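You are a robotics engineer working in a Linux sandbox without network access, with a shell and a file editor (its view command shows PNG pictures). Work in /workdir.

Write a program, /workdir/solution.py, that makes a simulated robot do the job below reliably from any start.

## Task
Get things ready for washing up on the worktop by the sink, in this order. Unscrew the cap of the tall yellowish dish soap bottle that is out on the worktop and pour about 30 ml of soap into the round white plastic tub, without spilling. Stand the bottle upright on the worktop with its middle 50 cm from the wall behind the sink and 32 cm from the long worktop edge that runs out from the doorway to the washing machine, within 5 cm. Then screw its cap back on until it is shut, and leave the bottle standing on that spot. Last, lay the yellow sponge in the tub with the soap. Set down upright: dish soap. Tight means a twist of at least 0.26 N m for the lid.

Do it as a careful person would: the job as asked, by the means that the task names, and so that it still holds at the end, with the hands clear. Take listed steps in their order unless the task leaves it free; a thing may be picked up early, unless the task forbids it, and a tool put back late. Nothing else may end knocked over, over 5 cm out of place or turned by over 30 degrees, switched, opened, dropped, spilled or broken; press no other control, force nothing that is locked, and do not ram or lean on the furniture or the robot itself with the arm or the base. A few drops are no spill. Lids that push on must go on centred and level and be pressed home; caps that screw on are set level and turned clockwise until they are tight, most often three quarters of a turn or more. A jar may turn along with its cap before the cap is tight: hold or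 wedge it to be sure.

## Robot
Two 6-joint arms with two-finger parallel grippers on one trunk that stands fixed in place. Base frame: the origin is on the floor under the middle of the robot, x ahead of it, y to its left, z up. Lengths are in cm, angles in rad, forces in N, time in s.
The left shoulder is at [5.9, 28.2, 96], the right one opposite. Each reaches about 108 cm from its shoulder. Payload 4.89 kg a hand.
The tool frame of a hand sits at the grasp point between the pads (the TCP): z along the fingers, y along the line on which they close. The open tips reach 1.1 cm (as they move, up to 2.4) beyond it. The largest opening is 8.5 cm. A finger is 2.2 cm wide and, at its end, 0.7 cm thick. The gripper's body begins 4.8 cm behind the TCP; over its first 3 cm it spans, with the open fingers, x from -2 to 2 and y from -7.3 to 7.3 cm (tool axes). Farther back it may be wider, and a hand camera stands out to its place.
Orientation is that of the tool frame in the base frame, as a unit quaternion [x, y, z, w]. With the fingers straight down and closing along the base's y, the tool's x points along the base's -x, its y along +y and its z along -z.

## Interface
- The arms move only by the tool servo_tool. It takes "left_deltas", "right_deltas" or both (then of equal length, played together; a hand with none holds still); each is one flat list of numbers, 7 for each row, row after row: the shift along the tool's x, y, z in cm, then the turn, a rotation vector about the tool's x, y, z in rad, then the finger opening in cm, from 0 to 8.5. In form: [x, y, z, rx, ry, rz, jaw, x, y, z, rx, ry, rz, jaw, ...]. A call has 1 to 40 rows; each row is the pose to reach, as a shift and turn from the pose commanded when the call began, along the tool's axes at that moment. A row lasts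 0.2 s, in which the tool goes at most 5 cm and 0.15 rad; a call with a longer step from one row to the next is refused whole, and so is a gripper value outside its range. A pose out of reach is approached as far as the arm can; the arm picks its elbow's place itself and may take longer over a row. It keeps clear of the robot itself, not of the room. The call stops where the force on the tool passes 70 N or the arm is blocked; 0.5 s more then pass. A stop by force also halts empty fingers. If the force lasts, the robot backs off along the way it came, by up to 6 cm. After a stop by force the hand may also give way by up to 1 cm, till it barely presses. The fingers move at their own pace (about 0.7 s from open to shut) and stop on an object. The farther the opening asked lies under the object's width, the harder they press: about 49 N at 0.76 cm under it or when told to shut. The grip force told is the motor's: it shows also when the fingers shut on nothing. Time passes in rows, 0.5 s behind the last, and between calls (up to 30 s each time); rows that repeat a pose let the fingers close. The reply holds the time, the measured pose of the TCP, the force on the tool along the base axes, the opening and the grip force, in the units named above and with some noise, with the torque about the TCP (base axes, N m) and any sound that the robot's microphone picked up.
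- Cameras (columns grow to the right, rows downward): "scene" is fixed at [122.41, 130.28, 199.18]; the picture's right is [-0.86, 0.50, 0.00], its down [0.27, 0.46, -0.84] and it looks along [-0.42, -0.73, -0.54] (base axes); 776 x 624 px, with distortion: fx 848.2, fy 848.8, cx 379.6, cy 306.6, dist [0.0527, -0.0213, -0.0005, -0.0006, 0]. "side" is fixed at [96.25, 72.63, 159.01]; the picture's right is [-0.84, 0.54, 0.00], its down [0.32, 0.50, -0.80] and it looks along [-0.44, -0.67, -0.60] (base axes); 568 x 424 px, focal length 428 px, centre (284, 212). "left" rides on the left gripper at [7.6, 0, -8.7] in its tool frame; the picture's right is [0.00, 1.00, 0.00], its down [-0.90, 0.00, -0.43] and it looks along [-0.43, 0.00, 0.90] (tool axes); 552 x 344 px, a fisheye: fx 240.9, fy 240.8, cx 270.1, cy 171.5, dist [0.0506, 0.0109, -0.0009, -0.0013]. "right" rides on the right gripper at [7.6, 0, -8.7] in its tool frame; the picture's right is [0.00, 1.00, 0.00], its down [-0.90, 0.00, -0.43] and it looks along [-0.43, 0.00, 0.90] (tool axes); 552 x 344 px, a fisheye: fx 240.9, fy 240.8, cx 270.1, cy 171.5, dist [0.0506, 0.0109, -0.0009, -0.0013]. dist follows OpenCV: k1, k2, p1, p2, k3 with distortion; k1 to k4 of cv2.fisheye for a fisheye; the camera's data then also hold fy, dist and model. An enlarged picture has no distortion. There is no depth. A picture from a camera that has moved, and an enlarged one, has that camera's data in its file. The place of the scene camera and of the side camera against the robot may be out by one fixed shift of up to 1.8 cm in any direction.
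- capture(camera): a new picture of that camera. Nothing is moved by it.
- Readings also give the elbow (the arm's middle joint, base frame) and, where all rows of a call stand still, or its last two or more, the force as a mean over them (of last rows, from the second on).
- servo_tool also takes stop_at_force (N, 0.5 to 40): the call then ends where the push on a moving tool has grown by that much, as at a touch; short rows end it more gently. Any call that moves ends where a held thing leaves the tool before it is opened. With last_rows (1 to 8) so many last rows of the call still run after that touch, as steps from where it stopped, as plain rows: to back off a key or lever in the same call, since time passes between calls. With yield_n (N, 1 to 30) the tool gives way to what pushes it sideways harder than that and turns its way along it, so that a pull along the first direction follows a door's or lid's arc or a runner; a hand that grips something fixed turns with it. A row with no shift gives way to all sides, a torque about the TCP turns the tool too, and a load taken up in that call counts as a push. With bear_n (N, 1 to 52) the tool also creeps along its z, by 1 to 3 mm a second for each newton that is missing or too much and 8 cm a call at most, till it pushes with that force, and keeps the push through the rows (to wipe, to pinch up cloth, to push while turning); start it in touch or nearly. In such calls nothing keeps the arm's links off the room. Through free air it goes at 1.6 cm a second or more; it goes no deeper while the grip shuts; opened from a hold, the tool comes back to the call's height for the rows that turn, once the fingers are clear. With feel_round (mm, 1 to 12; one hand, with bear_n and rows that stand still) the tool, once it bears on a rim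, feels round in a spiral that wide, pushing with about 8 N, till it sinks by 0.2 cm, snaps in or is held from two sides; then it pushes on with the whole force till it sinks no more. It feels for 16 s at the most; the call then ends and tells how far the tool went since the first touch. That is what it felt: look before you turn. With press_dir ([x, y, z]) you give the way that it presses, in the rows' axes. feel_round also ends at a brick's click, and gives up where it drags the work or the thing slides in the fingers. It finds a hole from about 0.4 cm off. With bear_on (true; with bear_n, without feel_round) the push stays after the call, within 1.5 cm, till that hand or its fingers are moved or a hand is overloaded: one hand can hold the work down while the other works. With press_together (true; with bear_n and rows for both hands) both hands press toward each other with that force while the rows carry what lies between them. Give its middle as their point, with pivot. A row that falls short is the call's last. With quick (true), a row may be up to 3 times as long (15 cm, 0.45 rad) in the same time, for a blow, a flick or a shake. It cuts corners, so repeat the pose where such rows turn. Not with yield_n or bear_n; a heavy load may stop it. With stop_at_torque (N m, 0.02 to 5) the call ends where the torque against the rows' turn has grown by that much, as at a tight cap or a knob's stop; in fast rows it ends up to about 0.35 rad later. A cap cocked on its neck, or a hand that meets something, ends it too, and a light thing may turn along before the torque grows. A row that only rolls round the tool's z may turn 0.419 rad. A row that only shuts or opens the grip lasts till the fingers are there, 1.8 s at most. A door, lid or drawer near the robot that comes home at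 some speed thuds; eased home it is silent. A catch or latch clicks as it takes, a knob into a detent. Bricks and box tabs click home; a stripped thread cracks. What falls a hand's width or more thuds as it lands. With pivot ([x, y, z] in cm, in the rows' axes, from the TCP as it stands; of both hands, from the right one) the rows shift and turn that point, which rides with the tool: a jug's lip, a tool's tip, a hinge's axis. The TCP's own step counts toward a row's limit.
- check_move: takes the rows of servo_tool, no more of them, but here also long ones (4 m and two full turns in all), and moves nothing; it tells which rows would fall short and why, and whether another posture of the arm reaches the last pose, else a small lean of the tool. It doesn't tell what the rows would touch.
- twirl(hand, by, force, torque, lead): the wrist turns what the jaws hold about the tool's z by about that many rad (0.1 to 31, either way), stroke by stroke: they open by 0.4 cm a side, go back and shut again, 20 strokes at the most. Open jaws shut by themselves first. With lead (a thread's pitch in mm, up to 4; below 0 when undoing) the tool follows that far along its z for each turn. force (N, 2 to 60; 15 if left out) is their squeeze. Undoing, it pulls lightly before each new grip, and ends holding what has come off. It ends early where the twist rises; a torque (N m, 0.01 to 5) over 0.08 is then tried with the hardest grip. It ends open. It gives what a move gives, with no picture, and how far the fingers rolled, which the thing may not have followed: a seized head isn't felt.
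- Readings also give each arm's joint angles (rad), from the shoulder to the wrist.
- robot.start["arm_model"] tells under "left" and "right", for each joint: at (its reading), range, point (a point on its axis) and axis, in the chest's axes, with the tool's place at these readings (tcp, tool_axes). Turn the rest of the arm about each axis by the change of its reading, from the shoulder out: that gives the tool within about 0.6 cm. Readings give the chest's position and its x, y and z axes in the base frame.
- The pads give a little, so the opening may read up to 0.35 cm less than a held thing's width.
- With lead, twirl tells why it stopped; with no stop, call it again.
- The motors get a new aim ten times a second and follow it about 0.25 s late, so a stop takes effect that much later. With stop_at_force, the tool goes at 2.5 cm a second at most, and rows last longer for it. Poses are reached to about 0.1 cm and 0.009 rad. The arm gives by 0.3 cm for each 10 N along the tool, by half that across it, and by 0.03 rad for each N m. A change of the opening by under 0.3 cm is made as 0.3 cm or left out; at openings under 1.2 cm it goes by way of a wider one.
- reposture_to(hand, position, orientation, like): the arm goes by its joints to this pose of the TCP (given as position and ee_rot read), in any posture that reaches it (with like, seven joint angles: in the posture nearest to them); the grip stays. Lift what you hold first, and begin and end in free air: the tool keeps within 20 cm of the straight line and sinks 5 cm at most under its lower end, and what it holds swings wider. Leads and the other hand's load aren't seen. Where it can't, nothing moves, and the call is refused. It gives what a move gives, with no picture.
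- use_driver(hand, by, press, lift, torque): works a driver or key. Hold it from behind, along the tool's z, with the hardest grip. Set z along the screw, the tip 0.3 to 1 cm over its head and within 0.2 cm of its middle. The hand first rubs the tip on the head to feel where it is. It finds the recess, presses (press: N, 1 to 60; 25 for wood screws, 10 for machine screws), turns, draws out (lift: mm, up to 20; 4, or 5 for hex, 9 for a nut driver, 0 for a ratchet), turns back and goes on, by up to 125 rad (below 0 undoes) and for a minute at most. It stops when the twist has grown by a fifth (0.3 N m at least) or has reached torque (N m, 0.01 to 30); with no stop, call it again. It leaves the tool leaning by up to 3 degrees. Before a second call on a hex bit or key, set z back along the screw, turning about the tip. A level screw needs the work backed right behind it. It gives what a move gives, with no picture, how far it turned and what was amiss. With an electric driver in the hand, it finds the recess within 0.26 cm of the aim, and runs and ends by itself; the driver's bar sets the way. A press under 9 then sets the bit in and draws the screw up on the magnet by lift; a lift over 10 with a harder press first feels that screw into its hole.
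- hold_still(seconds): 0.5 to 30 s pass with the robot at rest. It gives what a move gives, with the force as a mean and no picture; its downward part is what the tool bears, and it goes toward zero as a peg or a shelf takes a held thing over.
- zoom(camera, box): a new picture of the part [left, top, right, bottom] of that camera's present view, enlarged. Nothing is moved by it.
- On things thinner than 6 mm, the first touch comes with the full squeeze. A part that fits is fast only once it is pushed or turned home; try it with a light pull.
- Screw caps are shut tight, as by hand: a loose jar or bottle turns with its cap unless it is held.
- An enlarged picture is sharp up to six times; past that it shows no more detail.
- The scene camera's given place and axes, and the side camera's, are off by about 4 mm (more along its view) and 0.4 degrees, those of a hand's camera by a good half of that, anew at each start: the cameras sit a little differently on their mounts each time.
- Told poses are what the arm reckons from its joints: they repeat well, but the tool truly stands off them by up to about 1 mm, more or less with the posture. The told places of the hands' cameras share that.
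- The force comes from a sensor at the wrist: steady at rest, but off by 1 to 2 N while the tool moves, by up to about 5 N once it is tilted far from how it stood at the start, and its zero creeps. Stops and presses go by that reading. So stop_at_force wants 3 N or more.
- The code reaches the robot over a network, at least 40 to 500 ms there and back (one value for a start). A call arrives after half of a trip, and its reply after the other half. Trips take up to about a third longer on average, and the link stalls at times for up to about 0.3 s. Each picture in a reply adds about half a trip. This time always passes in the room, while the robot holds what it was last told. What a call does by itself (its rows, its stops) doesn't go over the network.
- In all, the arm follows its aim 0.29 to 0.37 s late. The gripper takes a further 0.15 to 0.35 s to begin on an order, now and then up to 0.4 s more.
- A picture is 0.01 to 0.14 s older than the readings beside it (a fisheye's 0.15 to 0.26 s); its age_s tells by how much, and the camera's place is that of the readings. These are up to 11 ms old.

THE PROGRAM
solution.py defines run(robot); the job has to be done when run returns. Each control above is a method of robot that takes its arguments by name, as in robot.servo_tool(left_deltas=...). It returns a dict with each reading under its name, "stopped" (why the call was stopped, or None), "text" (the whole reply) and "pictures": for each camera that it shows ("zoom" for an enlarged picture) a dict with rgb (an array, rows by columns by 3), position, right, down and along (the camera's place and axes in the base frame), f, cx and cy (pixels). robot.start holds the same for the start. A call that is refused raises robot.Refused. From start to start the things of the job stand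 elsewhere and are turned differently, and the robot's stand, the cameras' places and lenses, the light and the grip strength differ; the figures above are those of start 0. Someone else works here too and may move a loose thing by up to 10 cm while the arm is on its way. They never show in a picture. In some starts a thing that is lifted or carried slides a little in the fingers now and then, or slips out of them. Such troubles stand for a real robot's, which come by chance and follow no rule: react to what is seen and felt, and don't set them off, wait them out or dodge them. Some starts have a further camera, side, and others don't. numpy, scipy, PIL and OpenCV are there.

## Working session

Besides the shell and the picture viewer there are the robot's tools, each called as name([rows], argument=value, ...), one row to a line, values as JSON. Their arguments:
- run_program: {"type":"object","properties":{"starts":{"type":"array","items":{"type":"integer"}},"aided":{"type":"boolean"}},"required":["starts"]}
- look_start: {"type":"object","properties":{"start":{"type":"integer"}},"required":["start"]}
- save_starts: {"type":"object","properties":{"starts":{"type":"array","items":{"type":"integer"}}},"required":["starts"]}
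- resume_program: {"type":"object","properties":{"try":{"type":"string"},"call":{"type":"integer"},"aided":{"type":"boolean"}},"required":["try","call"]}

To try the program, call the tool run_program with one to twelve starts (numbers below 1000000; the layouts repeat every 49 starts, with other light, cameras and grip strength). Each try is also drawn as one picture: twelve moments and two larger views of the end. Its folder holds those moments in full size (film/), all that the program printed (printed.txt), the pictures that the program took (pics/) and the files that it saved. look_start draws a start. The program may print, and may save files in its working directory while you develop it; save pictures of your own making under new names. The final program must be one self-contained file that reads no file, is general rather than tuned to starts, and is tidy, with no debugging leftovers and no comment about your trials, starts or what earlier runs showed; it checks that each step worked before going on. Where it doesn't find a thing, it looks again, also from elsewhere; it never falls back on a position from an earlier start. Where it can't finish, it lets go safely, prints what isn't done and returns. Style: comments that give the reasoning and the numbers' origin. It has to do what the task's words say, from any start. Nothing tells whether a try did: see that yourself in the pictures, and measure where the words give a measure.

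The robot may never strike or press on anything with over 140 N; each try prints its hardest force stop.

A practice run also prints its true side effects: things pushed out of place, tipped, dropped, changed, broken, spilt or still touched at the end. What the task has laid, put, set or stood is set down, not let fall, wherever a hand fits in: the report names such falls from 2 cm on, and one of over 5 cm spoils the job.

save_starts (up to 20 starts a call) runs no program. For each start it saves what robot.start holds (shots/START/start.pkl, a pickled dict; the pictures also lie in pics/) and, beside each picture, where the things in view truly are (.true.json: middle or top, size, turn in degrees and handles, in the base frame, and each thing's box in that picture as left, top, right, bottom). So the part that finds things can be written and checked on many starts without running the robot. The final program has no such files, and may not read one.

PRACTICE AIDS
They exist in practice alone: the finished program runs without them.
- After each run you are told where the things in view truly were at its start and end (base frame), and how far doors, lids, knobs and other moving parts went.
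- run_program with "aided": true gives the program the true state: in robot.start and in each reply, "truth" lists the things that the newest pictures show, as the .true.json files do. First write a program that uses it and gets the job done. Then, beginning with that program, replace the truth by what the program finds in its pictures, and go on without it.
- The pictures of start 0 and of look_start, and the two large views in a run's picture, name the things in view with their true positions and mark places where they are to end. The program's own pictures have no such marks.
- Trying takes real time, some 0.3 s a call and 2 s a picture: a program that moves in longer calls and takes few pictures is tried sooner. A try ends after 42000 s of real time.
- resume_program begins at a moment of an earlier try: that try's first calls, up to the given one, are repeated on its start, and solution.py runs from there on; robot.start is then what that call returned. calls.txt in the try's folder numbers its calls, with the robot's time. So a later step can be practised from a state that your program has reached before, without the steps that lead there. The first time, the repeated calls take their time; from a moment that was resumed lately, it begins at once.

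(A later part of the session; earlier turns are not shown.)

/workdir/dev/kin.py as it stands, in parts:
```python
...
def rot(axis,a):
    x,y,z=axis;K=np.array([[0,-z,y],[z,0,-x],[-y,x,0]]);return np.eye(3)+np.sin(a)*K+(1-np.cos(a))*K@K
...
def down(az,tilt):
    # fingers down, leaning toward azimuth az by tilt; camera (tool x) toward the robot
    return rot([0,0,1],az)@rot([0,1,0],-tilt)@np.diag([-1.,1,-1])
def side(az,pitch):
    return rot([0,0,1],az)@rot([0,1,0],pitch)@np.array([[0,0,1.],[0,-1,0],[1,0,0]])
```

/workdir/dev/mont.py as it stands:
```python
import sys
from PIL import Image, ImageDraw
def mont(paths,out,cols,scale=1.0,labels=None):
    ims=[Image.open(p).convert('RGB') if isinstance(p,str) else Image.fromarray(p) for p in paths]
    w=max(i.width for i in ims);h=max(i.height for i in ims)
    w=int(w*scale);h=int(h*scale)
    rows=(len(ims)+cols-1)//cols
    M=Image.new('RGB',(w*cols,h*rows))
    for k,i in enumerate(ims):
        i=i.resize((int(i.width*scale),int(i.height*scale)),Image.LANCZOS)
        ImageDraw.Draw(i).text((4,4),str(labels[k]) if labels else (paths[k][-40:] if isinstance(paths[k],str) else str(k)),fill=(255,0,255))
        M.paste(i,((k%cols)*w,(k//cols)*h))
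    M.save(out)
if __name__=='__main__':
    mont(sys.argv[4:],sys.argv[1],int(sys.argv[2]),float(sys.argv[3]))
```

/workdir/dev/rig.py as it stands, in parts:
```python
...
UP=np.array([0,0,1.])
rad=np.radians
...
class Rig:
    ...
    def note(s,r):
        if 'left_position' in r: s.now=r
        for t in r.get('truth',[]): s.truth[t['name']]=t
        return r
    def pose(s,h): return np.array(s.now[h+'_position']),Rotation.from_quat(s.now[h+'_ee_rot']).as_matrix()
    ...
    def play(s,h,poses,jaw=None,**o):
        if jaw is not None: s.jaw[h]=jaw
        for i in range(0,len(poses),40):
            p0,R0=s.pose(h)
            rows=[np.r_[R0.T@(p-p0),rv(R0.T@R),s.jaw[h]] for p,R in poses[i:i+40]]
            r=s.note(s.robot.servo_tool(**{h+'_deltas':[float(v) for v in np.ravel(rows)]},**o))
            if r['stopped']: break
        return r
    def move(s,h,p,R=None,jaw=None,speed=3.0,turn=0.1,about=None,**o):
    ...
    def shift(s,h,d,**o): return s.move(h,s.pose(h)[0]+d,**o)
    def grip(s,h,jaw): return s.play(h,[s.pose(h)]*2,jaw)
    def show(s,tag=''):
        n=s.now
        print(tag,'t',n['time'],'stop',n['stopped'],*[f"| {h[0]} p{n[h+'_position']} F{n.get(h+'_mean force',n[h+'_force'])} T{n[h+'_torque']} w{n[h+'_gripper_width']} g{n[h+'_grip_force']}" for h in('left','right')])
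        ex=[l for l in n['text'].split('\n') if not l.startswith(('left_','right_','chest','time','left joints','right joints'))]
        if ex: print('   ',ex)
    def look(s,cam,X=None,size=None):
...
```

resume_program(try="runs/004_start0", call=19, aided=true)

```text
start 0: the program ran to its end; ended at 55 s after 13 calls; force stops 0; side effects: dish soap is still touched; dish soap/cap is still touched; picture: runs/005_start0/film.png
truly, at the start (base frame, cm): dish soap middle [76.7, 33.0, 101.0], turned -43.0 degrees; food tub middle [64.0, 3.6, 93.5], turned -30.0 degrees; sink side worktop top [74.0, 6.0, 90.0], turned 180.0 degrees; sponge middle [65.0, -23.5, 93.0]
truly, at the end (base frame, cm): dish soap middle [64.0, 31.0, 101.2], turned 44.0 degrees; food tub middle [64.0, 3.6, 93.5], turned -30.0 degrees; sink side worktop top [74.0, 6.0, 90.0], turned 180.0 degrees; sponge middle [65.0, -23.5, 93.0]; lid middle [64.1, 31.0, 111.8], turned 114.0 degrees; water glass middle [81.0, 53.5, 94.8], turned 180.0 degrees; coffee mill crank middle [90.0, 58.2, 109.4], turned to -0.0 degrees (shut 0.0, open 360.0); citrus press middle [98.3, 41.0, 102.6], turned -90.0 degrees; coffee mill drawer middle [88.0, 64.0, 93.0], slid to -0.0 (shut 0.0, open 7.5); citrus press lever middle [103.2, 41.0, 126.1], turned to -0.0 degrees (shut 0.0, open 76.0); coffee mill middle [90.0, 64.0, 98.9], turned -90.0 degrees
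truly, parts that move: citrus press lever turns from 0 (shut) to 76 (open) degrees: -0 at the start, -0 to -0 on the way, -0 at the end; coffee mill crank turns from 0 (shut) to 360 (open) degrees: -0 at the start, -0 to -0 on the way, -0 at the end; coffee mill drawer slides from 0 (shut) to 75 (open) mm: -0 at the start, -0 to -0 on the way, -0 at the end
grip t 44.1 stop None | l p[64.09, 30.95, 113.1] F[-0.65, 0.03, 0.61] T[0.03, -0.08, 0.02] w3.15 g48.8 | r p[64.0, 30.93, 101.52] F[-1.1, -0.54, -0.49] T[0.09, -0.06, -0.08] w4.24 g42.4
turn t 47.1 stop None | l p[64.11, 30.98, 113.14] F[0.0, 0.5, -0.4] T[0.27, -0.23, 0.01] w3.15 g49.2 | r p[63.98, 30.92, 101.52] F[-1.6, -0.6, -1.3] T[0.1, -0.07, -0.05] w4.24 g42.3
turn t 50.0 stop None | l p[64.08, 30.93, 113.17] F[1.4, 2.8, 3.3] T[0.24, -0.07, -0.04] w3.15 g49.0 | r p[63.95, 30.92, 101.52] F[-1.5, -2.1, -1.0] T[0.17, -0.12, 0.02] w4.24 g42.5
{'name': 'lid', 'centre': [64.0, 30.9, 111.6], 'size': [3.2, 3.2, 1.6], 'yaw': 114.0, 'tilt': 0, 'foot_top_z': [110.8, 112.4]} 44.0
pull t 52.6 stop None | l p[64.09, 30.93, 113.19] F[1.92, 2.7, -2.23] T[0.26, -0.14, -0.02] w3.15 g48.5 | r p[63.96, 30.92, 101.54] F[-1.45, -2.19, -1.02] T[0.17, -0.15, 0.03] w4.24 g42.8
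{'name': 'lid', 'centre': [64.0, 30.9, 111.7], 'size': [3.2, 3.2, 1.6], 'yaw': 114.0, 'tilt': 0, 'foot_top_z': [110.9, 112.5]}
up t 54.2 stop stopped in row 4 (left hand): the force on the tool changed by as much as was asked; the commanded pose now lies on the row's line, as far along as the tool got | l p[64.1, 30.97, 113.37] F[0.4, 1.0, -1.8] T[0.2, -0.06, 0.02] w3.15 g49.1 | r p[63.96, 30.92, 101.7] F[-1.0, -0.6, -1.4] T[0.03, -0.05, -0.12] w4.24 g42.3
    ["stopped in row 4 (left hand): the force on the tool changed by as much as was asked; the commanded pose now lies on the row's line, as far along as the tool got"]
{'name': 'lid', 'centre': [64.1, 31.0, 111.8], 'size': [3.2, 3.2, 1.6], 'yaw': 114.0, 'tilt': 0, 'foot_top_z': [111.0, 112.6]}
```

```bash
cd /workdir; cat >> dev/rig.py <<'E'
def resume(robot,jaw):
    g=Rig.__new__(Rig);g.robot=robot;g.truth={};g.jaw=dict(jaw)
    g.note(robot.hold_still(seconds=0.5));return g
def brief(g,tag,h='left'):
    n=g.now;o='right' if h=='left' else 'left'
    print(tag,n['time'],'STOP' if n['stopped'] else '',n[h+'_position'],'F',n.get(h+'_mean force',n[h+'_force']),'Tz',n[h+'_torque'][2],'w',n[h+'_gripper_width'],'| other z',n[o+'_position'][2],'Fz',n[o+'_force'][2],'Tz',n[o+'_torque'][2],[l for l in n['text'].split('\n') if 'sound' in l or 'heard' in l])
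def lid(g):
    l=g.truth.get('lid',{});b=g.truth['dish soap'];print('   lid',l.get('centre'),l.get('yaw'),l.get('tilt'),'bottle',b['centre'],b['yaw'],b['tilt'])
E
cat > solution.py <<'E'
import sys; sys.path.insert(0,'/workdir/dev')
from rig import *
np.set_printoptions(precision=2,suppress=True)
def run(robot):
    g=resume(robot,{'left':2.0,'right':3.3});T=g.truth
    p,R=g.pose('left');base=np.arctan2(p[1]-42,p[0]-6);tilt=rad(20)
    g.grip('left',4.4)
    z=p[2]
    for k in range(10):
        g.move('left',np.r_[p[:2],z],down(base-rad(35),tilt),turn=0.14)
        g.grip('left',2.0);brief(g,'grip')
        if k==0:
            for j in range(4):
                g.move('left',np.r_[p[:2],z],down(base-rad(35-3*(j+1)),tilt),turn=0.03);brief(g,'  start')
        z+=0.06
        g.move('left',np.r_[p[:2],z],down(base+rad(35),tilt),turn=0.08);brief(g,'turn')
        z0=g.pose('left')[0][2]
        g.shift('left',UP*0.5,speed=0.3);g.note(robot.hold_still(seconds=0.5));brief(g,'pull')
        g.look('left');lid(g)
        if g.pose('left')[0][2]-z0>0.45 and g.now['right_position'][2]<101.6: break
        g.shift('left',-UP*0.5,speed=0.3)
        g.grip('left',4.4)
    g.shift('left',UP*3,speed=0.4,stop_at_force=5);g.show('up')
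    g.look('left');g.look('right');lid(g)
E
```

```text
(no output)
```

resume_program(try="runs/004_start0", call=19, aided=true)

```text
start 0: the program ran to its end; ended at 122 s after 47 calls; force stops 0; side effects: dish soap is still touched; dish soap/cap is still touched; picture: runs/006_start0/film.png
truly, at the start (base frame, cm): dish soap middle [76.7, 33.0, 101.0], turned -43.0 degrees; food tub middle [64.0, 3.6, 93.5], turned -30.0 degrees; sink side worktop top [74.0, 6.0, 90.0], turned 180.0 degrees; sponge middle [65.0, -23.5, 93.0]
truly, at the end (base frame, cm): dish soap middle [64.0, 31.0, 101.0], turned 44.0 degrees; food tub middle [64.0, 3.6, 93.5], turned -30.0 degrees; sink side worktop top [74.0, 6.0, 90.0], turned 180.0 degrees; sponge middle [65.0, -23.5, 93.0]; lid middle [64.1, 30.9, 115.5], turned 34.0 degrees; water glass middle [81.0, 53.5, 94.8], turned 180.0 degrees; coffee mill crank middle [90.0, 58.2, 109.4], turned to -0.0 degrees (shut 0.0, open 360.0); citrus press middle [98.3, 41.0, 102.6], turned -90.0 degrees; citrus press lever middle [103.2, 41.0, 126.1], turned to -0.0 degrees (shut 0.0, open 76.0); coffee mill drawer middle [88.0, 64.0, 93.0], slid to -0.0 (shut 0.0, open 7.5); coffee mill middle [90.0, 64.0, 98.9], turned -90.0 degrees
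truly, parts that move: coffee mill crank turns from 0 (shut) to 360 (open) degrees: -0 at the start, -0 to -0 on the way, -0 at the end; coffee mill drawer slides from 0 (shut) to 75 (open) mm: -0 at the start, -0 to -0 on the way, -0 at the end; citrus press lever turns from 0 (shut) to 76 (open) degrees: -0 at the start, -0 to -0 on the way, -0 at the end
5  [64.13, 30.93, 113.11] F [0.1, -0.1, -0.2] Tz -0.43 w 3.15 | other z 101.52 Fz -0.3 Tz 0.4 []
  start 47.0  [64.09, 30.94, 113.11] F [0.4, 0.4, 2.8] Tz -0.45 w 3.15 | other z 101.52 Fz -0.6 Tz 0.4 []
  start 48.3  [64.07, 30.98, 113.11] F [1.0, 0.2, 2.1] Tz -0.43 w 3.15 | other z 101.52 Fz -0.3 Tz 0.4 []
  start 49.6  [64.02, 30.97, 113.11] F [2.7, 0.6, 2.6] Tz -0.39 w 3.15 | other z 101.51 Fz -0.4 Tz 0.33 []
turn 54.0  [64.06, 30.95, 113.16] F [1.3, 2.0, 3.5] Tz -0.05 w 3.15 | other z 101.51 Fz 0.5 Tz -0.01 []
pull 56.4  [64.08, 30.98, 113.3] F [1.36, 2.2, -4.89] Tz 0.0 w 3.15 | other z 101.66 Fz 2.0 Tz 0.03 []
   lid [64.0, 31.0, 111.8] 115.0 0 bottle [64.0, 31.0, 101.1] 44.0 0
grip 64.2  [64.06, 30.95, 113.16] F [0.17, -0.45, 0.06] Tz 0.03 w 3.12 | other z 101.54 Fz -0.4 Tz -0.06 []
turn 69.4  [64.06, 30.99, 113.22] F [1.2, 2.4, 2.3] Tz -0.01 w 3.12 | other z 101.53 Fz -0.3 Tz -0.11 []
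pull 71.8  [64.07, 31.04, 113.45] F [0.48, 1.65, -7.29] Tz 0.0 w 3.12 | other z 101.74 Fz 3.3 Tz -0.02 []
   lid [64.0, 31.0, 111.9] -176.0 0 bottle [64.0, 31.0, 101.2] 44.0 0
grip 79.8  [64.11, 30.96, 113.27] F [-0.41, -0.03, -0.08] Tz 0.03 w 3.12 | other z 101.52 Fz -0.2 Tz -0.05 []
turn 85.0  [64.12, 31.01, 113.35] F [0.5, 1.7, 2.5] Tz -0.04 w 3.12 | other z 101.53 Fz -0.1 Tz -0.01 []
pull 87.4  [64.11, 30.97, 113.5] F [0.91, 1.68, -4.72] Tz -0.02 w 3.12 | other z 101.68 Fz 1.9 Tz 0.02 []
   lid [64.0, 30.9, 111.9] -106.0 0 bottle [64.0, 31.0, 101.2] 44.0 0
grip 95.4  [64.08, 30.93, 113.31] F [-0.51, -0.37, 0.12] Tz 0.05 w 3.15 | other z 101.52 Fz -0.9 Tz -0.07 []
turn 100.5  [64.1, 30.99, 113.39] F [0.9, 2.0, 2.5] Tz -0.04 w 3.15 | other z 101.52 Fz -0.3 Tz 0.02 []
pull 102.9  [64.06, 30.95, 113.77] F [0.38, 0.73, -0.54] Tz -0.03 w 3.15 | other z 101.52 Fz 0.0 Tz 0.0 []
   lid [64.0, 30.9, 112.2] -36.0 0 bottle [64.0, 31.0, 101.0] 44.0 0
grip 111.0  [64.05, 30.93, 113.3] F [-0.35, -0.42, -0.2] Tz 0.02 w 3.15 | other z 101.51 Fz -0.1 Tz -0.01 []
turn 116.1  [64.13, 30.96, 113.42] F [-0.3, -0.2, -0.5] Tz 0.05 w 3.15 | other z 101.51 Fz 0.4 Tz 0.02 []
pull 118.5  [64.14, 30.94, 113.95] F [-0.1, -0.4, -0.65] Tz 0.02 w 3.15 | other z 101.51 Fz 0.2 Tz 0.0 []
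   lid [64.1, 30.9, 112.5] 34.0 1 bottle [64.0, 31.0, 101.0] 44.0 0
up t 121.6 stop None | l p[64.14, 30.96, 116.94] F[-0.1, 0.3, -0.3] T[-0.01, -0.01, -0.02] w3.15 g48.4 | r p[64.0, 31.01, 101.51] F[-0.2, -0.4, 0.3] T[-0.02, 0.08, 0.01] w4.24 g42.4
   lid [64.1, 30.9, 115.5] 34.0 1 bottle [64.0, 31.0, 101.0] 44.0 0
```

```bash
cd /workdir; cat runs/006_start0/printed.txt | head -30
```

```text
grip 44.1  [64.09, 30.95, 113.1] F [-0.65, 0.03, 0.61] Tz 0.02 w 3.15 | other z 101.52 Fz -0.5 Tz -0.08 []
  start 45.5  [64.13, 30.93, 113.11] F [0.1, -0.1, -0.2] Tz -0.43 w 3.15 | other z 101.52 Fz -0.3 Tz 0.4 []
  start 47.0  [64.09, 30.94, 113.11] F [0.4, 0.4, 2.8] Tz -0.45 w 3.15 | other z 101.52 Fz -0.6 Tz 0.4 []
  start 48.3  [64.07, 30.98, 113.11] F [1.0, 0.2, 2.1] Tz -0.43 w 3.15 | other z 101.52 Fz -0.3 Tz 0.4 []
  start 49.6  [64.02, 30.97, 113.11] F [2.7, 0.6, 2.6] Tz -0.39 w 3.15 | other z 101.51 Fz -0.4 Tz 0.33 []
turn 54.0  [64.06, 30.95, 113.16] F [1.3, 2.0, 3.5] Tz -0.05 w 3.15 | other z 101.51 Fz 0.5 Tz -0.01 []
pull 56.4  [64.08, 30.98, 113.3] F [1.36, 2.2, -4.89] Tz 0.0 w 3.15 | other z 101.66 Fz 2.0 Tz 0.03 []
   lid [64.0, 31.0, 111.8] 115.0 0 bottle [64.0, 31.0, 101.1] 44.0 0
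grip 64.2  [64.06, 30.95, 113.16] F [0.17, -0.45, 0.06] Tz 0.03 w 3.12 | other z 101.54 Fz -0.4 Tz -0.06 []
turn 69.4  [64.06, 30.99, 113.22] F [1.2, 2.4, 2.3] Tz -0.01 w 3.12 | other z 101.53 Fz -0.3 Tz -0.11 []
pull 71.8  [64.07, 31.04, 113.45] F [0.48, 1.65, -7.29] Tz 0.0 w 3.12 | other z 101.74 Fz 3.3 Tz -0.02 []
   lid [64.0, 31.0, 111.9] -176.0 0 bottle [64.0, 31.0, 101.2] 44.0 0
grip 79.8  [64.11, 30.96, 113.27] F [-0.41, -0.03, -0.08] Tz 0.03 w 3.12 | other z 101.52 Fz -0.2 Tz -0.05 []
turn 85.0  [64.12, 31.01, 113.35] F [0.5, 1.7, 2.5] Tz -0.04 w 3.12 | other z 101.53 Fz -0.1 Tz -0.01 []
pull 87.4  [64.11, 30.97, 113.5] F [0.91, 1.68, -4.72] Tz -0.02 w 3.12 | other z 101.68 Fz 1.9 Tz 0.02 []
   lid [64.0, 30.9, 111.9] -106.0 0 bottle [64.0, 31.0, 101.2] 44.0 0
grip 95.4  [64.08, 30.93, 113.31] F [-0.51, -0.37, 0.12] Tz 0.05 w 3.15 | other z 101.52 Fz -0.9 Tz -0.07 []
turn 100.5  [64.1, 30.99, 113.39] F [0.9, 2.0, 2.5] Tz -0.04 w 3.15 | other z 101.52 Fz -0.3 Tz 0.02 []
pull 102.9  [64.06, 30.95, 113.77] F [0.38, 0.73, -0.54] Tz -0.03 w 3.15 | other z 101.52 Fz 0.0 Tz 0.0 []
   lid [64.0, 30.9, 112.2] -36.0 0 bottle [64.0, 31.0, 101.0] 44.0 0
grip 111.0  [64.05, 30.93, 113.3] F [-0.35, -0.42, -0.2] Tz 0.02 w 3.15 | other z 101.51 Fz -0.1 Tz -0.01 []
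turn 116.1  [64.13, 30.96, 113.42] F [-0.3, -0.2, -0.5] Tz 0.05 w 3.15 | other z 101.51 Fz 0.4 Tz 0.02 []
pull 118.5  [64.14, 30.94, 113.95] F [-0.1, -0.4, -0.65] Tz 0.02 w 3.15 | other z 101.51 Fz 0.2 Tz 0.0 []
   lid [64.1, 30.9, 112.5] 34.0 1 bottle [64.0, 31.0, 101.0] 44.0 0
up t 121.6 stop None | l p[64.14, 30.96, 116.94] F[-0.1, 0.3, -0.3] T[-0.01, -0.01, -0.02] w3.15 g48.4 | r p[64.0, 31.01, 101.51] F[-0.2, -0.4, 0.3] T[-0.02, 0.08, 0.01] w4.24 g42.4
   lid [64.1, 30.9, 115.5] 34.0 1 bottle [64.0, 31.0, 101.0] 44.0 0
```

```bash
cd /workdir
tail -3 runs/006_start0/calls.txt
cat > solution.py <<'E'
import sys; sys.path.insert(0,'/workdir/dev')
from rig import *
np.set_printoptions(precision=2,suppress=True)
def aim(eye_to,az,tilt,dist):
    R=down(az,tilt);along=R@np.array([-0.43,0,0.9]);return np.array(eye_to)-along*dist-R@np.array([7.6,0,-8.7]),R
def run(robot):
    g=resume(robot,{'left':2.0,'right':3.3});T=g.truth
    tub=np.array([64,3.6,97.]);p,R=g.pose('right')
    lip=R.T@(np.array([64.06,30.95,112])-p)
    g.shift('left',UP*14)
    g.look('right');g.note(robot.zoom(camera='right',box=[190,170,350,330]))
    phi=np.arctan2(tub[1]+42,tub[0]-6)
    g.shift('right',UP*9,speed=2)
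    Rs=side(phi,rad(8));fwd=np.array([np.cos(phi),np.sin(phi),0]);left=np.cross(UP,fwd)
    def pose(th):
        Rt=rot(fwd,rad(th))@Rs
        z=np.interp(th,[0,30,50,70,80],[121,119,113,104,101]);d=np.interp(th,[0,30,70],[10,4,1])
        return np.r_[tub[:2],z]+left*d-Rt@lip,Rt
    g.move('right',*pose(0),speed=2)
    g.note(robot.hold_still(seconds=2));brief(g,'up','right')
    g.look('right');g.note(robot.zoom(camera='right',box=[190,170,350,330]))
    g.play('right',[pose(t) for t in np.linspace(0,76,25)[1:]]);brief(g,'76','right')
    pl,Rl=aim([tub[0],tub[1],91],rad(-40),rad(5),45)
    g.move('left',pl,Rl);brief(g,'watch')
    for th in [78,80,82,83,84,85,85,85,86,86,86,87,87,87,87,87]:
        g.play('right',[pose(th)]*2);brief(g,th,'right');print(g.now['right_torque'])
        g.look('left',np.r_[tub[:2],94],18)
    g.look('right');g.look('scene',np.r_[tub[:2],97],30)
    g.play('right',[pose(t) for t in np.linspace(87,70,5)[1:]]);brief(g,'70','right')
    g.look('left',np.r_[tub[:2],94],18)
    g.shift('left',[-10,20,8])
    g.play('right',[pose(t) for t in np.linspace(70,0,25)[1:]])
    g.note(robot.hold_still(seconds=2));brief(g,'up','right')
    g.look('right');g.note(robot.zoom(camera='right',box=[190,170,350,330]));print(T)
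E
```

```text
64 121.6 s servo_tool
65 121.7 s capture
66 121.9 s capture
```

resume_program(try="runs/006_start0", call=47, aided=true)

```text
start 0: the program crashed; ended at 100 s after 10 calls; force stops 1, the hardest at 78 N; side effects: dish soap tipped; dish soap is still touched; dish soap/cap is still touched; picture: runs/007_start0/film.png
truly, at the start (base frame, cm): dish soap middle [76.7, 33.0, 101.0], turned -43.0 degrees; food tub middle [64.0, 3.6, 93.5], turned -30.0 degrees; sink side worktop top [74.0, 6.0, 90.0], turned 180.0 degrees; sponge middle [65.0, -23.5, 93.0]
truly, at the end (base frame, cm): dish soap middle [60.4, 21.3, 120.9], turned 43.0 degrees; food tub middle [64.0, 3.6, 93.5], turned -30.0 degrees; sink side worktop top [74.0, 6.0, 90.0], turned 180.0 degrees; sponge middle [65.0, -23.5, 93.0]; lid middle [63.3, 28.6, 128.3], turned -86.0 degrees; citrus press lever middle [103.2, 41.0, 126.1], turned to -0.0 degrees (shut 0.0, open 76.0); coffee mill crank middle [90.0, 58.2, 109.4], turned to -0.0 degrees (shut 0.0, open 360.0)
truly, parts that move: coffee mill crank turns from 0 (shut) to 360 (open) degrees: -0 at the start, -0 to -0 on the way, -0 at the end; coffee mill drawer slides from 0 (shut) to 75 (open) mm: -0 at the start, -0 to -0 on the way, -0 at the end; citrus press lever turns from 0 (shut) to 76 (open) degrees: -0 at the start, -0 to -0 on the way, -0 at the end
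up 100.0  [57.89, 15.45, 115.37] F [-1.65, 2.22, -3.37] Tz 0.79 w 4.67 | other z 129.89 Fz 0.2 Tz -0.35 []
Traceback (most recent call last):
  File "solution.py", line 22, in run
    g.play('right',[pose(t) for t in np.linspace(0,76,25)[1:]]);brief(g,'76','right')
    ~~~~~~^^^^^^^^^^^^^^^^^^^^^^^^^^^^^^^^^^^^^^^^^^^^^^^^^^^^^
  File "/workdir/dev/rig.py", line 24, in play
    r=s.note(s.robot.servo_tool(**{h+'_deltas':[float(v) for v in np.ravel(rows)]},**o))
             ~~~~~~~~~~~~~~~~~~^^^^^^^^^^^^^^^^^^^^^^^^^^^^^^^^^^^^^^^^^^^^^^^^^^^^^^^^
Refused: row 1 steps farther than a row can; nothing moved
```

resume_program(try="runs/006_start0", call=66, aided=true)

```text
start 0: the program ran to its end; ended at 181 s after 70 calls; force stops 0; side effects: dish soap is still touched; dish soap/cap is still touched; picture: runs/008_start0/film.png
truly, at the start (base frame, cm): dish soap middle [76.7, 33.0, 101.0], turned -43.0 degrees; food tub middle [64.0, 3.6, 93.5], turned -30.0 degrees; sink side worktop top [74.0, 6.0, 90.0], turned 180.0 degrees; sponge middle [65.0, -23.5, 93.0]
truly, at the end (base frame, cm): dish soap middle [57.8, 11.6, 110.1], turned 40.0 degrees; food tub middle [64.0, 3.6, 93.5], turned -30.0 degrees; sink side worktop top [74.0, 6.0, 90.0], turned 180.0 degrees; sponge middle [65.0, -23.5, 93.0]; lid middle [42.6, 33.1, 128.3], turned -33.0 degrees; cleaning cloth middle [63.5, -21.9, 90.7], its own corners [[73.4, -10.7, 90.4], [71.1, -16.3, 90.8], [61.7, -32.4, 90.2], [71.9, -31.3, 90.3]], 60% lying open; full kitchen roll middle [79.2, -25.5, 100.7], turned 180.0 degrees
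truly, parts that move: coffee mill crank turns from 0 (shut) to 360 (open) degrees: -0 at the start, -0 to -0 on the way, -0 at the end; coffee mill drawer slides from 0 (shut) to 75 (open) mm: -0 at the start, -0 to -0 on the way, -0 at the end; citrus press lever turns from 0 (shut) to 76 (open) degrees: -0 at the start, -0 to -0 on the way, -0 at the end
2.13, 100.42] F [-0.9, 1.4, -3.9] Tz -0.26 w 4.24 | other z 121.57 Fz 0.1 Tz 0.0 []
up 180.8  [57.73, 11.54, 110.57] F [-0.59, 0.21, -3.44] Tz -0.08 w 4.24 | other z 129.62 Fz -0.6 Tz -0.01 []
{'dish soap': {'name': 'dish soap', 'centre': [57.8, 11.6, 110.1], 'size': [7.2, 4.3, 22.0], 'yaw': 40.0, 'tilt': 0, 'foot_top_z': [99.0, 121.1]}, 'food tub': {'name': 'food tub', 'centre': [64.0, 3.6, 93.5], 'size': [12.0, 11.4, 7.0], 'yaw': -30.0, 'tilt': 0, 'foot_top_z': [90.0, 97.0]}, 'sink side worktop': {'name': 'sink side worktop', 'top': [74.0, 6.0, 90.0], 'size': [44.0, 34.0], 'yaw': 180.0}, 'sponge': {'name': 'sponge', 'centre': [65.0, -23.5, 93.0], 'corners': [[62.1, -28.2, 93.8], [67.9, -28.2, 92.2], [67.8, -18.7, 93.8], [62.0, -18.8, 93.8]], 'top_z': 94.9}, 'lid': {'name': 'lid', 'centre': [42.6, 33.1, 128.3], 'size': [3.2, 3.2, 1.6], 'yaw': -33.0, 'tilt': 15, 'foot_top_z': [127.0, 129.5]}, 'water glass': {'name': 'water glass', 'centre': [81.0, 53.5, 94.8], 'size': [7.4, 7.0, 9.5], 'yaw': 180.0, 'tilt': 0, 'foot_top_z': [90.0, 99.5]}, 'coffee mill crank': {'name': 'coffee mill crank', 'centre': [90.0, 58.2, 109.4], 'handles': [[90.0, 55.5, 111.1]], 'moves': 'turns', 'axis': [0.0, 0.0, -1.0], 'pivot': [90.0, 64.0, 106.3], 'now': -0.0, 'shut_open': [0.0, 360.0]}, 'citrus press': {'name': 'citrus press', 'centre': [98.3, 41.0, 102.6], 'size': [16.0, 26.5, 25.3], 'yaw': -90.0, 'tilt': 0, 'foot_top_z': [90.0, 115.3]},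 'citrus press lever': {'name': 'citrus press lever', 'centre': [103.2, 41.0, 126.1], 'handles': [[101.7, 41.0, 134.2]], 'moves': 'turns', 'axis': [0.0, -1.0, 0.0], 'pivot': [108.2, 41.0, 114.0], 'now': -0.0, 'shut_open': [0.0, 76.0]}, 'coffee mill drawer': {'name': 'coffee mill drawer', 'centre': [88.0, 64.0, 93.0], 'handles': [[81.5, 64.0, 93.8]], 'moves': 'slides', 'axis': [-1.0, 0.0, 0.0], 'now': -0.0, 'shut_open': [0.0, 7.5]}, 'coffee mill': {'name': 'coffee mill', 'centre': [90.0, 64.0, 98.9], 'size': [14.4, 14.4, 17.7], 'yaw': -90.0, 'tilt': 0, 'foot_top_z': [90.0, 107.7]}, 'cleaning cloth': {'name': 'cleaning cloth', 'centre': [63.5, -21.9, 90.7], 'corners': [[71.9, -31.3, 90.3], [73.4, -10.7, 90.4], [60.3, -10.6, 90.8], [54.2, -30.5, 91.4]], 'top_z': 92.5, 'own_corners': [[73.4, -10.7, 90.4], [71.1, -16.3, 90.8], [61.7, -32.4, 90.2], [71.9, -31.3, 90.3]], 'lies_open': 0.6}, 'full kitchen roll': {'name': 'full kitchen roll', 'centre': [79.2, -25.5, 100.7], 'size': [9.4, 11.4, 21.5], 'yaw': 180.0, 'tilt': 0, 'foot_top_z': [90.0, 111.5]}}
```

```bash
cd /workdir; cut -c1-150 runs/008_start0/printed.txt | grep -v '^\[' | head -22; ls runs/008_start0/pics/*zoom.png | wc -l; python3 - <<'E'
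import sys,glob; sys.path.insert(0,'dev')
from mont import mont
f=sorted(glob.glob('runs/008_start0/pics/*zoom.png'))
mont(f[2:18]+f[19:20]+[f[1],f[20]],'/tmp/m1.png',5,0.6,labels=[78,80,82,83,84,85,85,85,86,86,86,87,87,87,87,87,70,'before','after'])
E
```

```text
up 134.0  [57.76, 11.51, 110.44] F [-0.73, 0.57, -2.41] Tz -0.16 w 4.24 | other z 130.88 Fz -0.7 Tz 0.0 []
76 139.9  [57.09, 12.4, 99.74] F [-0.5, 0.6, -3.0] Tz -0.14 w 4.24 | other z 130.88 Fz -0.7 Tz -0.01 []
watch 144.0  [53.02, 12.81, 121.56] F [-0.6, 1.1, -0.1] Tz 0.0 w 3.15 | other z 99.75 Fz -3.0 Tz -0.09 []
78 145.1  [57.04, 12.46, 99.48] F [-0.5, 0.8, -2.8] Tz -0.17 w 4.24 | other z 121.57 Fz 0.0 Tz -0.01 []
80 146.6  [56.94, 12.49, 99.19] F [-0.2, 0.5, -2.4] Tz -0.09 w 4.24 | other z 121.57 Fz 0.0 Tz 0.0 []
82 148.0  [57.03, 12.6, 99.69] F [-0.6, 0.5, -3.1] Tz -0.16 w 4.24 | other z 121.57 Fz -0.1 Tz 0.0 []
83 149.5  [56.91, 12.56, 99.76] F [-0.6, 0.6, -3.3] Tz -0.16 w 4.24 | other z 121.57 Fz -0.1 Tz -0.01 []
84 150.9  [56.93, 12.56, 100.04] F [-1.0, 0.3, -2.7] Tz -0.18 w 4.24 | other z 121.57 Fz -0.2 Tz -0.01 []
85 152.4  [56.94, 12.63, 100.15] F [-1.2, 1.1, -2.6] Tz -0.27 w 4.24 | other z 121.57 Fz -0.1 Tz -0.01 []
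85 153.8  [56.94, 12.55, 100.13] F [-0.6, 0.0, -1.9] Tz -0.1 w 4.24 | other z 121.57 Fz 0.0 Tz -0.01 []
85 155.3  [56.85, 12.61, 100.19] F [-0.2, -0.1, -2.4] Tz -0.04 w 4.24 | other z 121.57 Fz 0.1 Tz -0.02 []
86 156.7  [56.98, 12.66, 100.31] F [-0.6, 0.4, -3.0] Tz -0.13 w 4.24 | other z 121.57 Fz -0.1 Tz 0.0 []
86 158.2  [56.95, 12.56, 100.38] F [-0.7, 1.0, -3.0] Tz -0.2 w 4.24 | other z 121.57 Fz -0.1 Tz 0.0 []
86 159.6  [56.86, 12.61, 100.33] F [-0.5, 0.8, -2.5] Tz -0.16 w 4.24 | other z 121.57 Fz -0.2 Tz 0.0 []
87 161.1  [56.87, 12.61, 100.53] F [-0.6, 1.0, -3.0] Tz -0.19 w 4.24 | other z 121.57 Fz 0.0 Tz -0.01 []
87 162.5  [56.97, 12.69, 100.51] F [-1.0, 0.5, -2.5] Tz -0.19 w 4.24 | other z 121.57 Fz 0.0 Tz 0.0 []
87 163.9  [56.91, 12.6, 100.59] F [-1.0, 0.4, -2.7] Tz -0.17 w 4.24 | other z 121.57 Fz 0.1 Tz 0.0 []
87 165.4  [56.92, 12.59, 100.49] F [-0.1, 0.2, -2.8] Tz -0.08 w 4.24 | other z 121.57 Fz -0.1 Tz -0.01 []
87 166.8  [56.9, 12.59, 100.59] F [-0.3, 0.6, -3.0] Tz -0.13 w 4.24 | other z 121.57 Fz -0.2 Tz 0.0 []
70 169.2  [57.25, 12.13, 100.42] F [-0.9, 1.4, -3.9] Tz -0.26 w 4.24 | other z 121.57 Fz 0.1 Tz 0.0 []
up 180.8  [57.73, 11.54, 110.57] F [-0.59, 0.21, -3.44] Tz -0.08 w 4.24 | other z 129.62 Fz -0.6 Tz -0.01 []
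{'dish soap': {'name': 'dish soap', 'centre': [57.8, 11.6, 110.1], 'size': [7.2, 4.3, 22.0], 'yaw': 40.0, 'tilt': 0, 'foot_top_z': [99.0, 121.1]}, 'fo
21
```

View /tmp/m1.png

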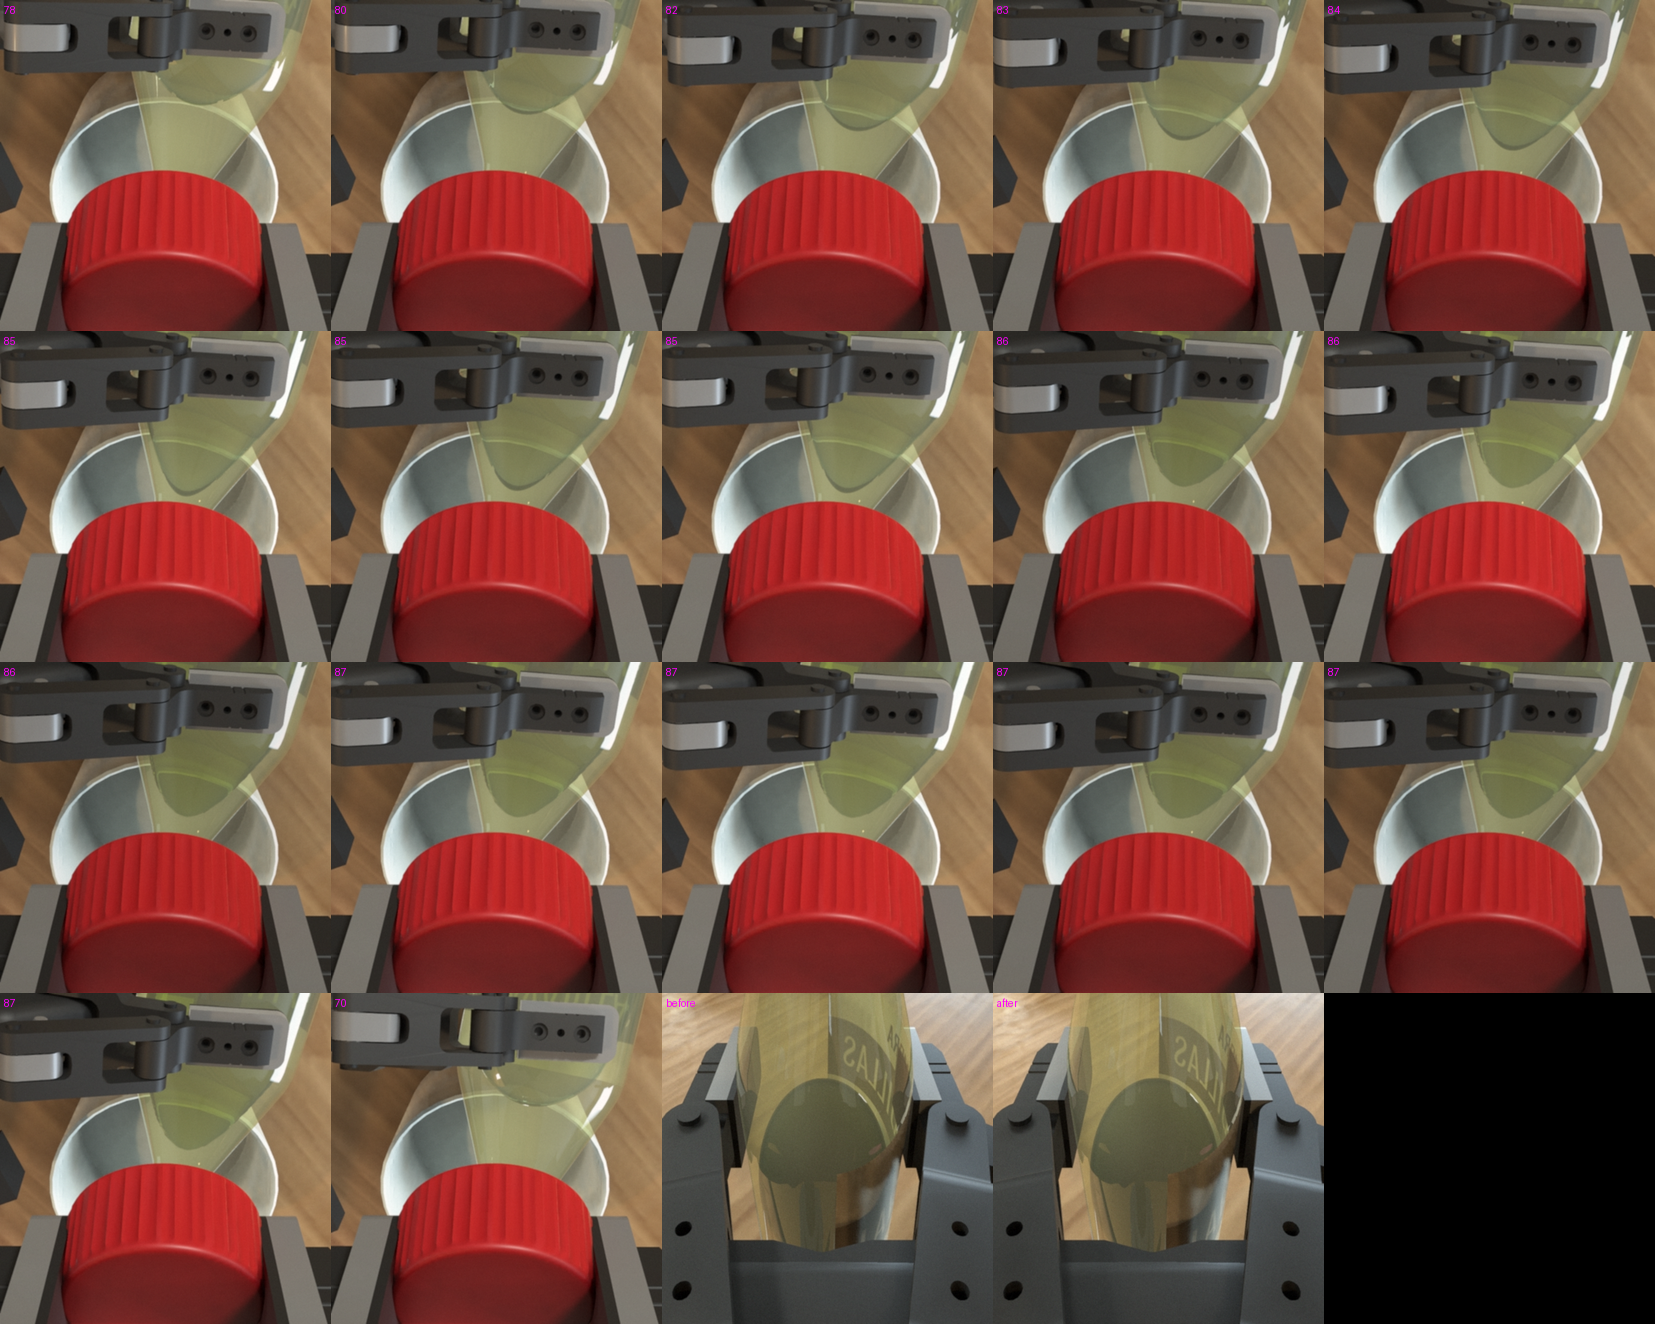

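```bash
cd /workdir; cat >> dev/rig.py <<'E'
def aim(X,az,tilt,dist,off=0.38):
    R=down(az,tilt);a=np.arctan2(-0.43,0.9)+off;along=R@np.array([np.sin(a),0,np.cos(a)]);return np.array(X)-along*dist-R@np.array([7.6,0,-8.7]),R
E
cat > solution.py <<'E'
import sys; sys.path.insert(0,'/workdir/dev')
from rig import *
np.set_printoptions(precision=2,suppress=True)
def run(robot):
    g=resume(robot,{'left':2.0,'right':3.3});T=g.truth
    tub=np.array([64,3.6,97.]);p,R=g.pose('right')
    lip=R.T@(np.array([64.06,30.95,112])-p)
    g.shift('left',UP*14)
    phi=np.arctan2(tub[1]+42,tub[0]-6)
    g.shift('right',UP*9,speed=2)
    Rs=side(phi,rad(8));fwd=np.array([np.cos(phi),np.sin(phi),0]);left=np.cross(UP,fwd)
    def pose(th):
        Rt=rot(fwd,rad(th))@Rs
        z=np.interp(th,[0,30,50,70,80],[121,119,113,104,101]);d=np.interp(th,[0,30,70],[10,4,1])
        return np.r_[tub[:2],z]+left*d-Rt@lip,Rt
    g.move('right',*pose(0),speed=2)
    g.note(robot.hold_still(seconds=2));brief(g,'up','right')
    g.note(robot.zoom(camera='right',box=[190,170,350,330]))
    g.play('right',[pose(t) for t in np.linspace(0,76,25)[1:]]);brief(g,'76','right')
    pl,Rl=aim([tub[0],tub[1],93],rad(-85),rad(22),40)
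    g.move('left',pl,Rl);brief(g,'watch')
    g.play('right',[pose(t) for t in np.linspace(76,86,5)[1:]])
    for th in [87,88,89,90,91,92,93,94,95,96,96,96]:
        g.play('right',[pose(th)]*2);print(th,g.now['time'])
        g.look('left',np.r_[tub[:2],95],18);g.look('side',np.r_[tub[:2],98],18)
    g.play('right',[pose(t) for t in np.linspace(96,70,7)[1:]]);brief(g,'70','right')
    g.look('left',np.r_[tub[:2],95],18);g.look('side',np.r_[tub[:2],98],18)
    g.shift('left',[0,20,8])
    g.play('right',[pose(t) for t in np.linspace(70,0,25)[1:]])
    g.note(robot.hold_still(seconds=2));brief(g,'up','right')
    g.note(robot.zoom(camera='right',box=[190,170,350,330]));print(T['food tub'])
E
```

```text
(no output)
```

resume_program(try="runs/006_start0", call=66, aided=true)

```text
start 0: the program ran to its end; ended at 182 s after 78 calls; force stops 0; side effects: dish soap is still touched; dish soap/cap is still touched; picture: runs/009_start0/film.png
truly, at the start (base frame, cm): dish soap middle [76.7, 33.0, 101.0], turned -43.0 degrees; food tub middle [64.0, 3.6, 93.5], turned -30.0 degrees; sink side worktop top [74.0, 6.0, 90.0], turned 180.0 degrees; sponge middle [65.0, -23.5, 93.0]
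truly, at the end (base frame, cm): dish soap middle [57.7, 11.5, 110.0], turned 39.0 degrees; food tub middle [64.0, 3.6, 93.5], turned -30.0 degrees; sink side worktop top [74.0, 6.0, 90.0], turned 180.0 degrees; sponge middle [65.0, -23.5, 93.0]; lid middle [63.6, 30.7, 130.3], turned -78.0 degrees; cleaning cloth middle [63.5, -21.9, 90.7], its own corners [[73.4, -10.7, 90.4], [71.1, -16.3, 90.8], [61.7, -32.4, 90.2], [71.9, -31.3, 90.3]], 60% lying open; citrus press lever middle [103.2, 41.0, 126.1], turned to -0.0 degrees (shut 0.0, open 76.0); coffee mill crank middle [90.0, 58.2, 109.4], turned to -0.0 degrees (shut 0.0, open 360.0); full kitchen roll middle [79.2, -25.5, 100.7], turned 180.0 degrees
truly, parts that move: coffee mill crank turns from 0 (shut) to 360 (open) degrees: -0 at the start, -0 to -0 on the way, -0 at the end; citrus press lever turns from 0 (shut) to 76 (open) degrees: -0 at the start, -0 to -0 on the way, -0 at the end; coffee mill drawer slides from 0 (shut) to 75 (open) mm: -0 at the start, -0 to -0 on the way, -0 at the end
up 133.6  [57.78, 11.56, 110.45] F [0.16, 0.34, -2.45] Tz -0.07 w 4.24 | other z 130.88 Fz -0.4 Tz 0.0 []
76 139.3  [57.05, 12.36, 99.78] F [-0.1, 1.2, -2.0] Tz -0.15 w 4.24 | other z 130.88 Fz -0.3 Tz 0.0 []
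watch 145.4  [63.47, 10.66, 123.79] F [-0.8, 0.2, -0.2] Tz 0.03 w 3.12 | other z 99.73 Fz -2.3 Tz -0.12 []
87 148.1
88 149.9
89 151.7
90 153.4
91 155.2
92 157.0
93 158.8
94 160.6
95 162.3
96 164.1
96 165.9
96 167.7
70 170.3  [57.28, 12.17, 100.5] F [0.1, 0.0, -1.1] Tz 0.01 w 4.24 | other z 123.8 Fz -0.4 Tz 0.01 []
up 182.0  [57.67, 11.49, 110.5] F [-0.42, 0.68, -1.69] Tz -0.12 w 4.24 | other z 131.76 Fz -1.0 Tz 0.06 []
{'name': 'food tub', 'centre': [64.0, 3.6, 93.5], 'size': [12.0, 11.4, 7.0], 'yaw': -30.0, 'tilt': 0, 'foot_top_z': [90.0, 97.0]}
```

```bash
cd /workdir; python3 - <<'E'
import sys,glob; sys.path.insert(0,'dev')
from mont import mont
f=sorted(glob.glob('runs/009_start0/pics/*zoom.png'))
th=[87,88,89,90,91,92,93,94,95,96,96,96,70]
mont(f[1:27:2]+[f[0],f[27]],'/tmp/m1.png',5,0.6,labels=th+['before','after'])
mont(f[2:27:2],'/tmp/m2.png',5,0.55,labels=th)
E
```

```text
(no output)
```

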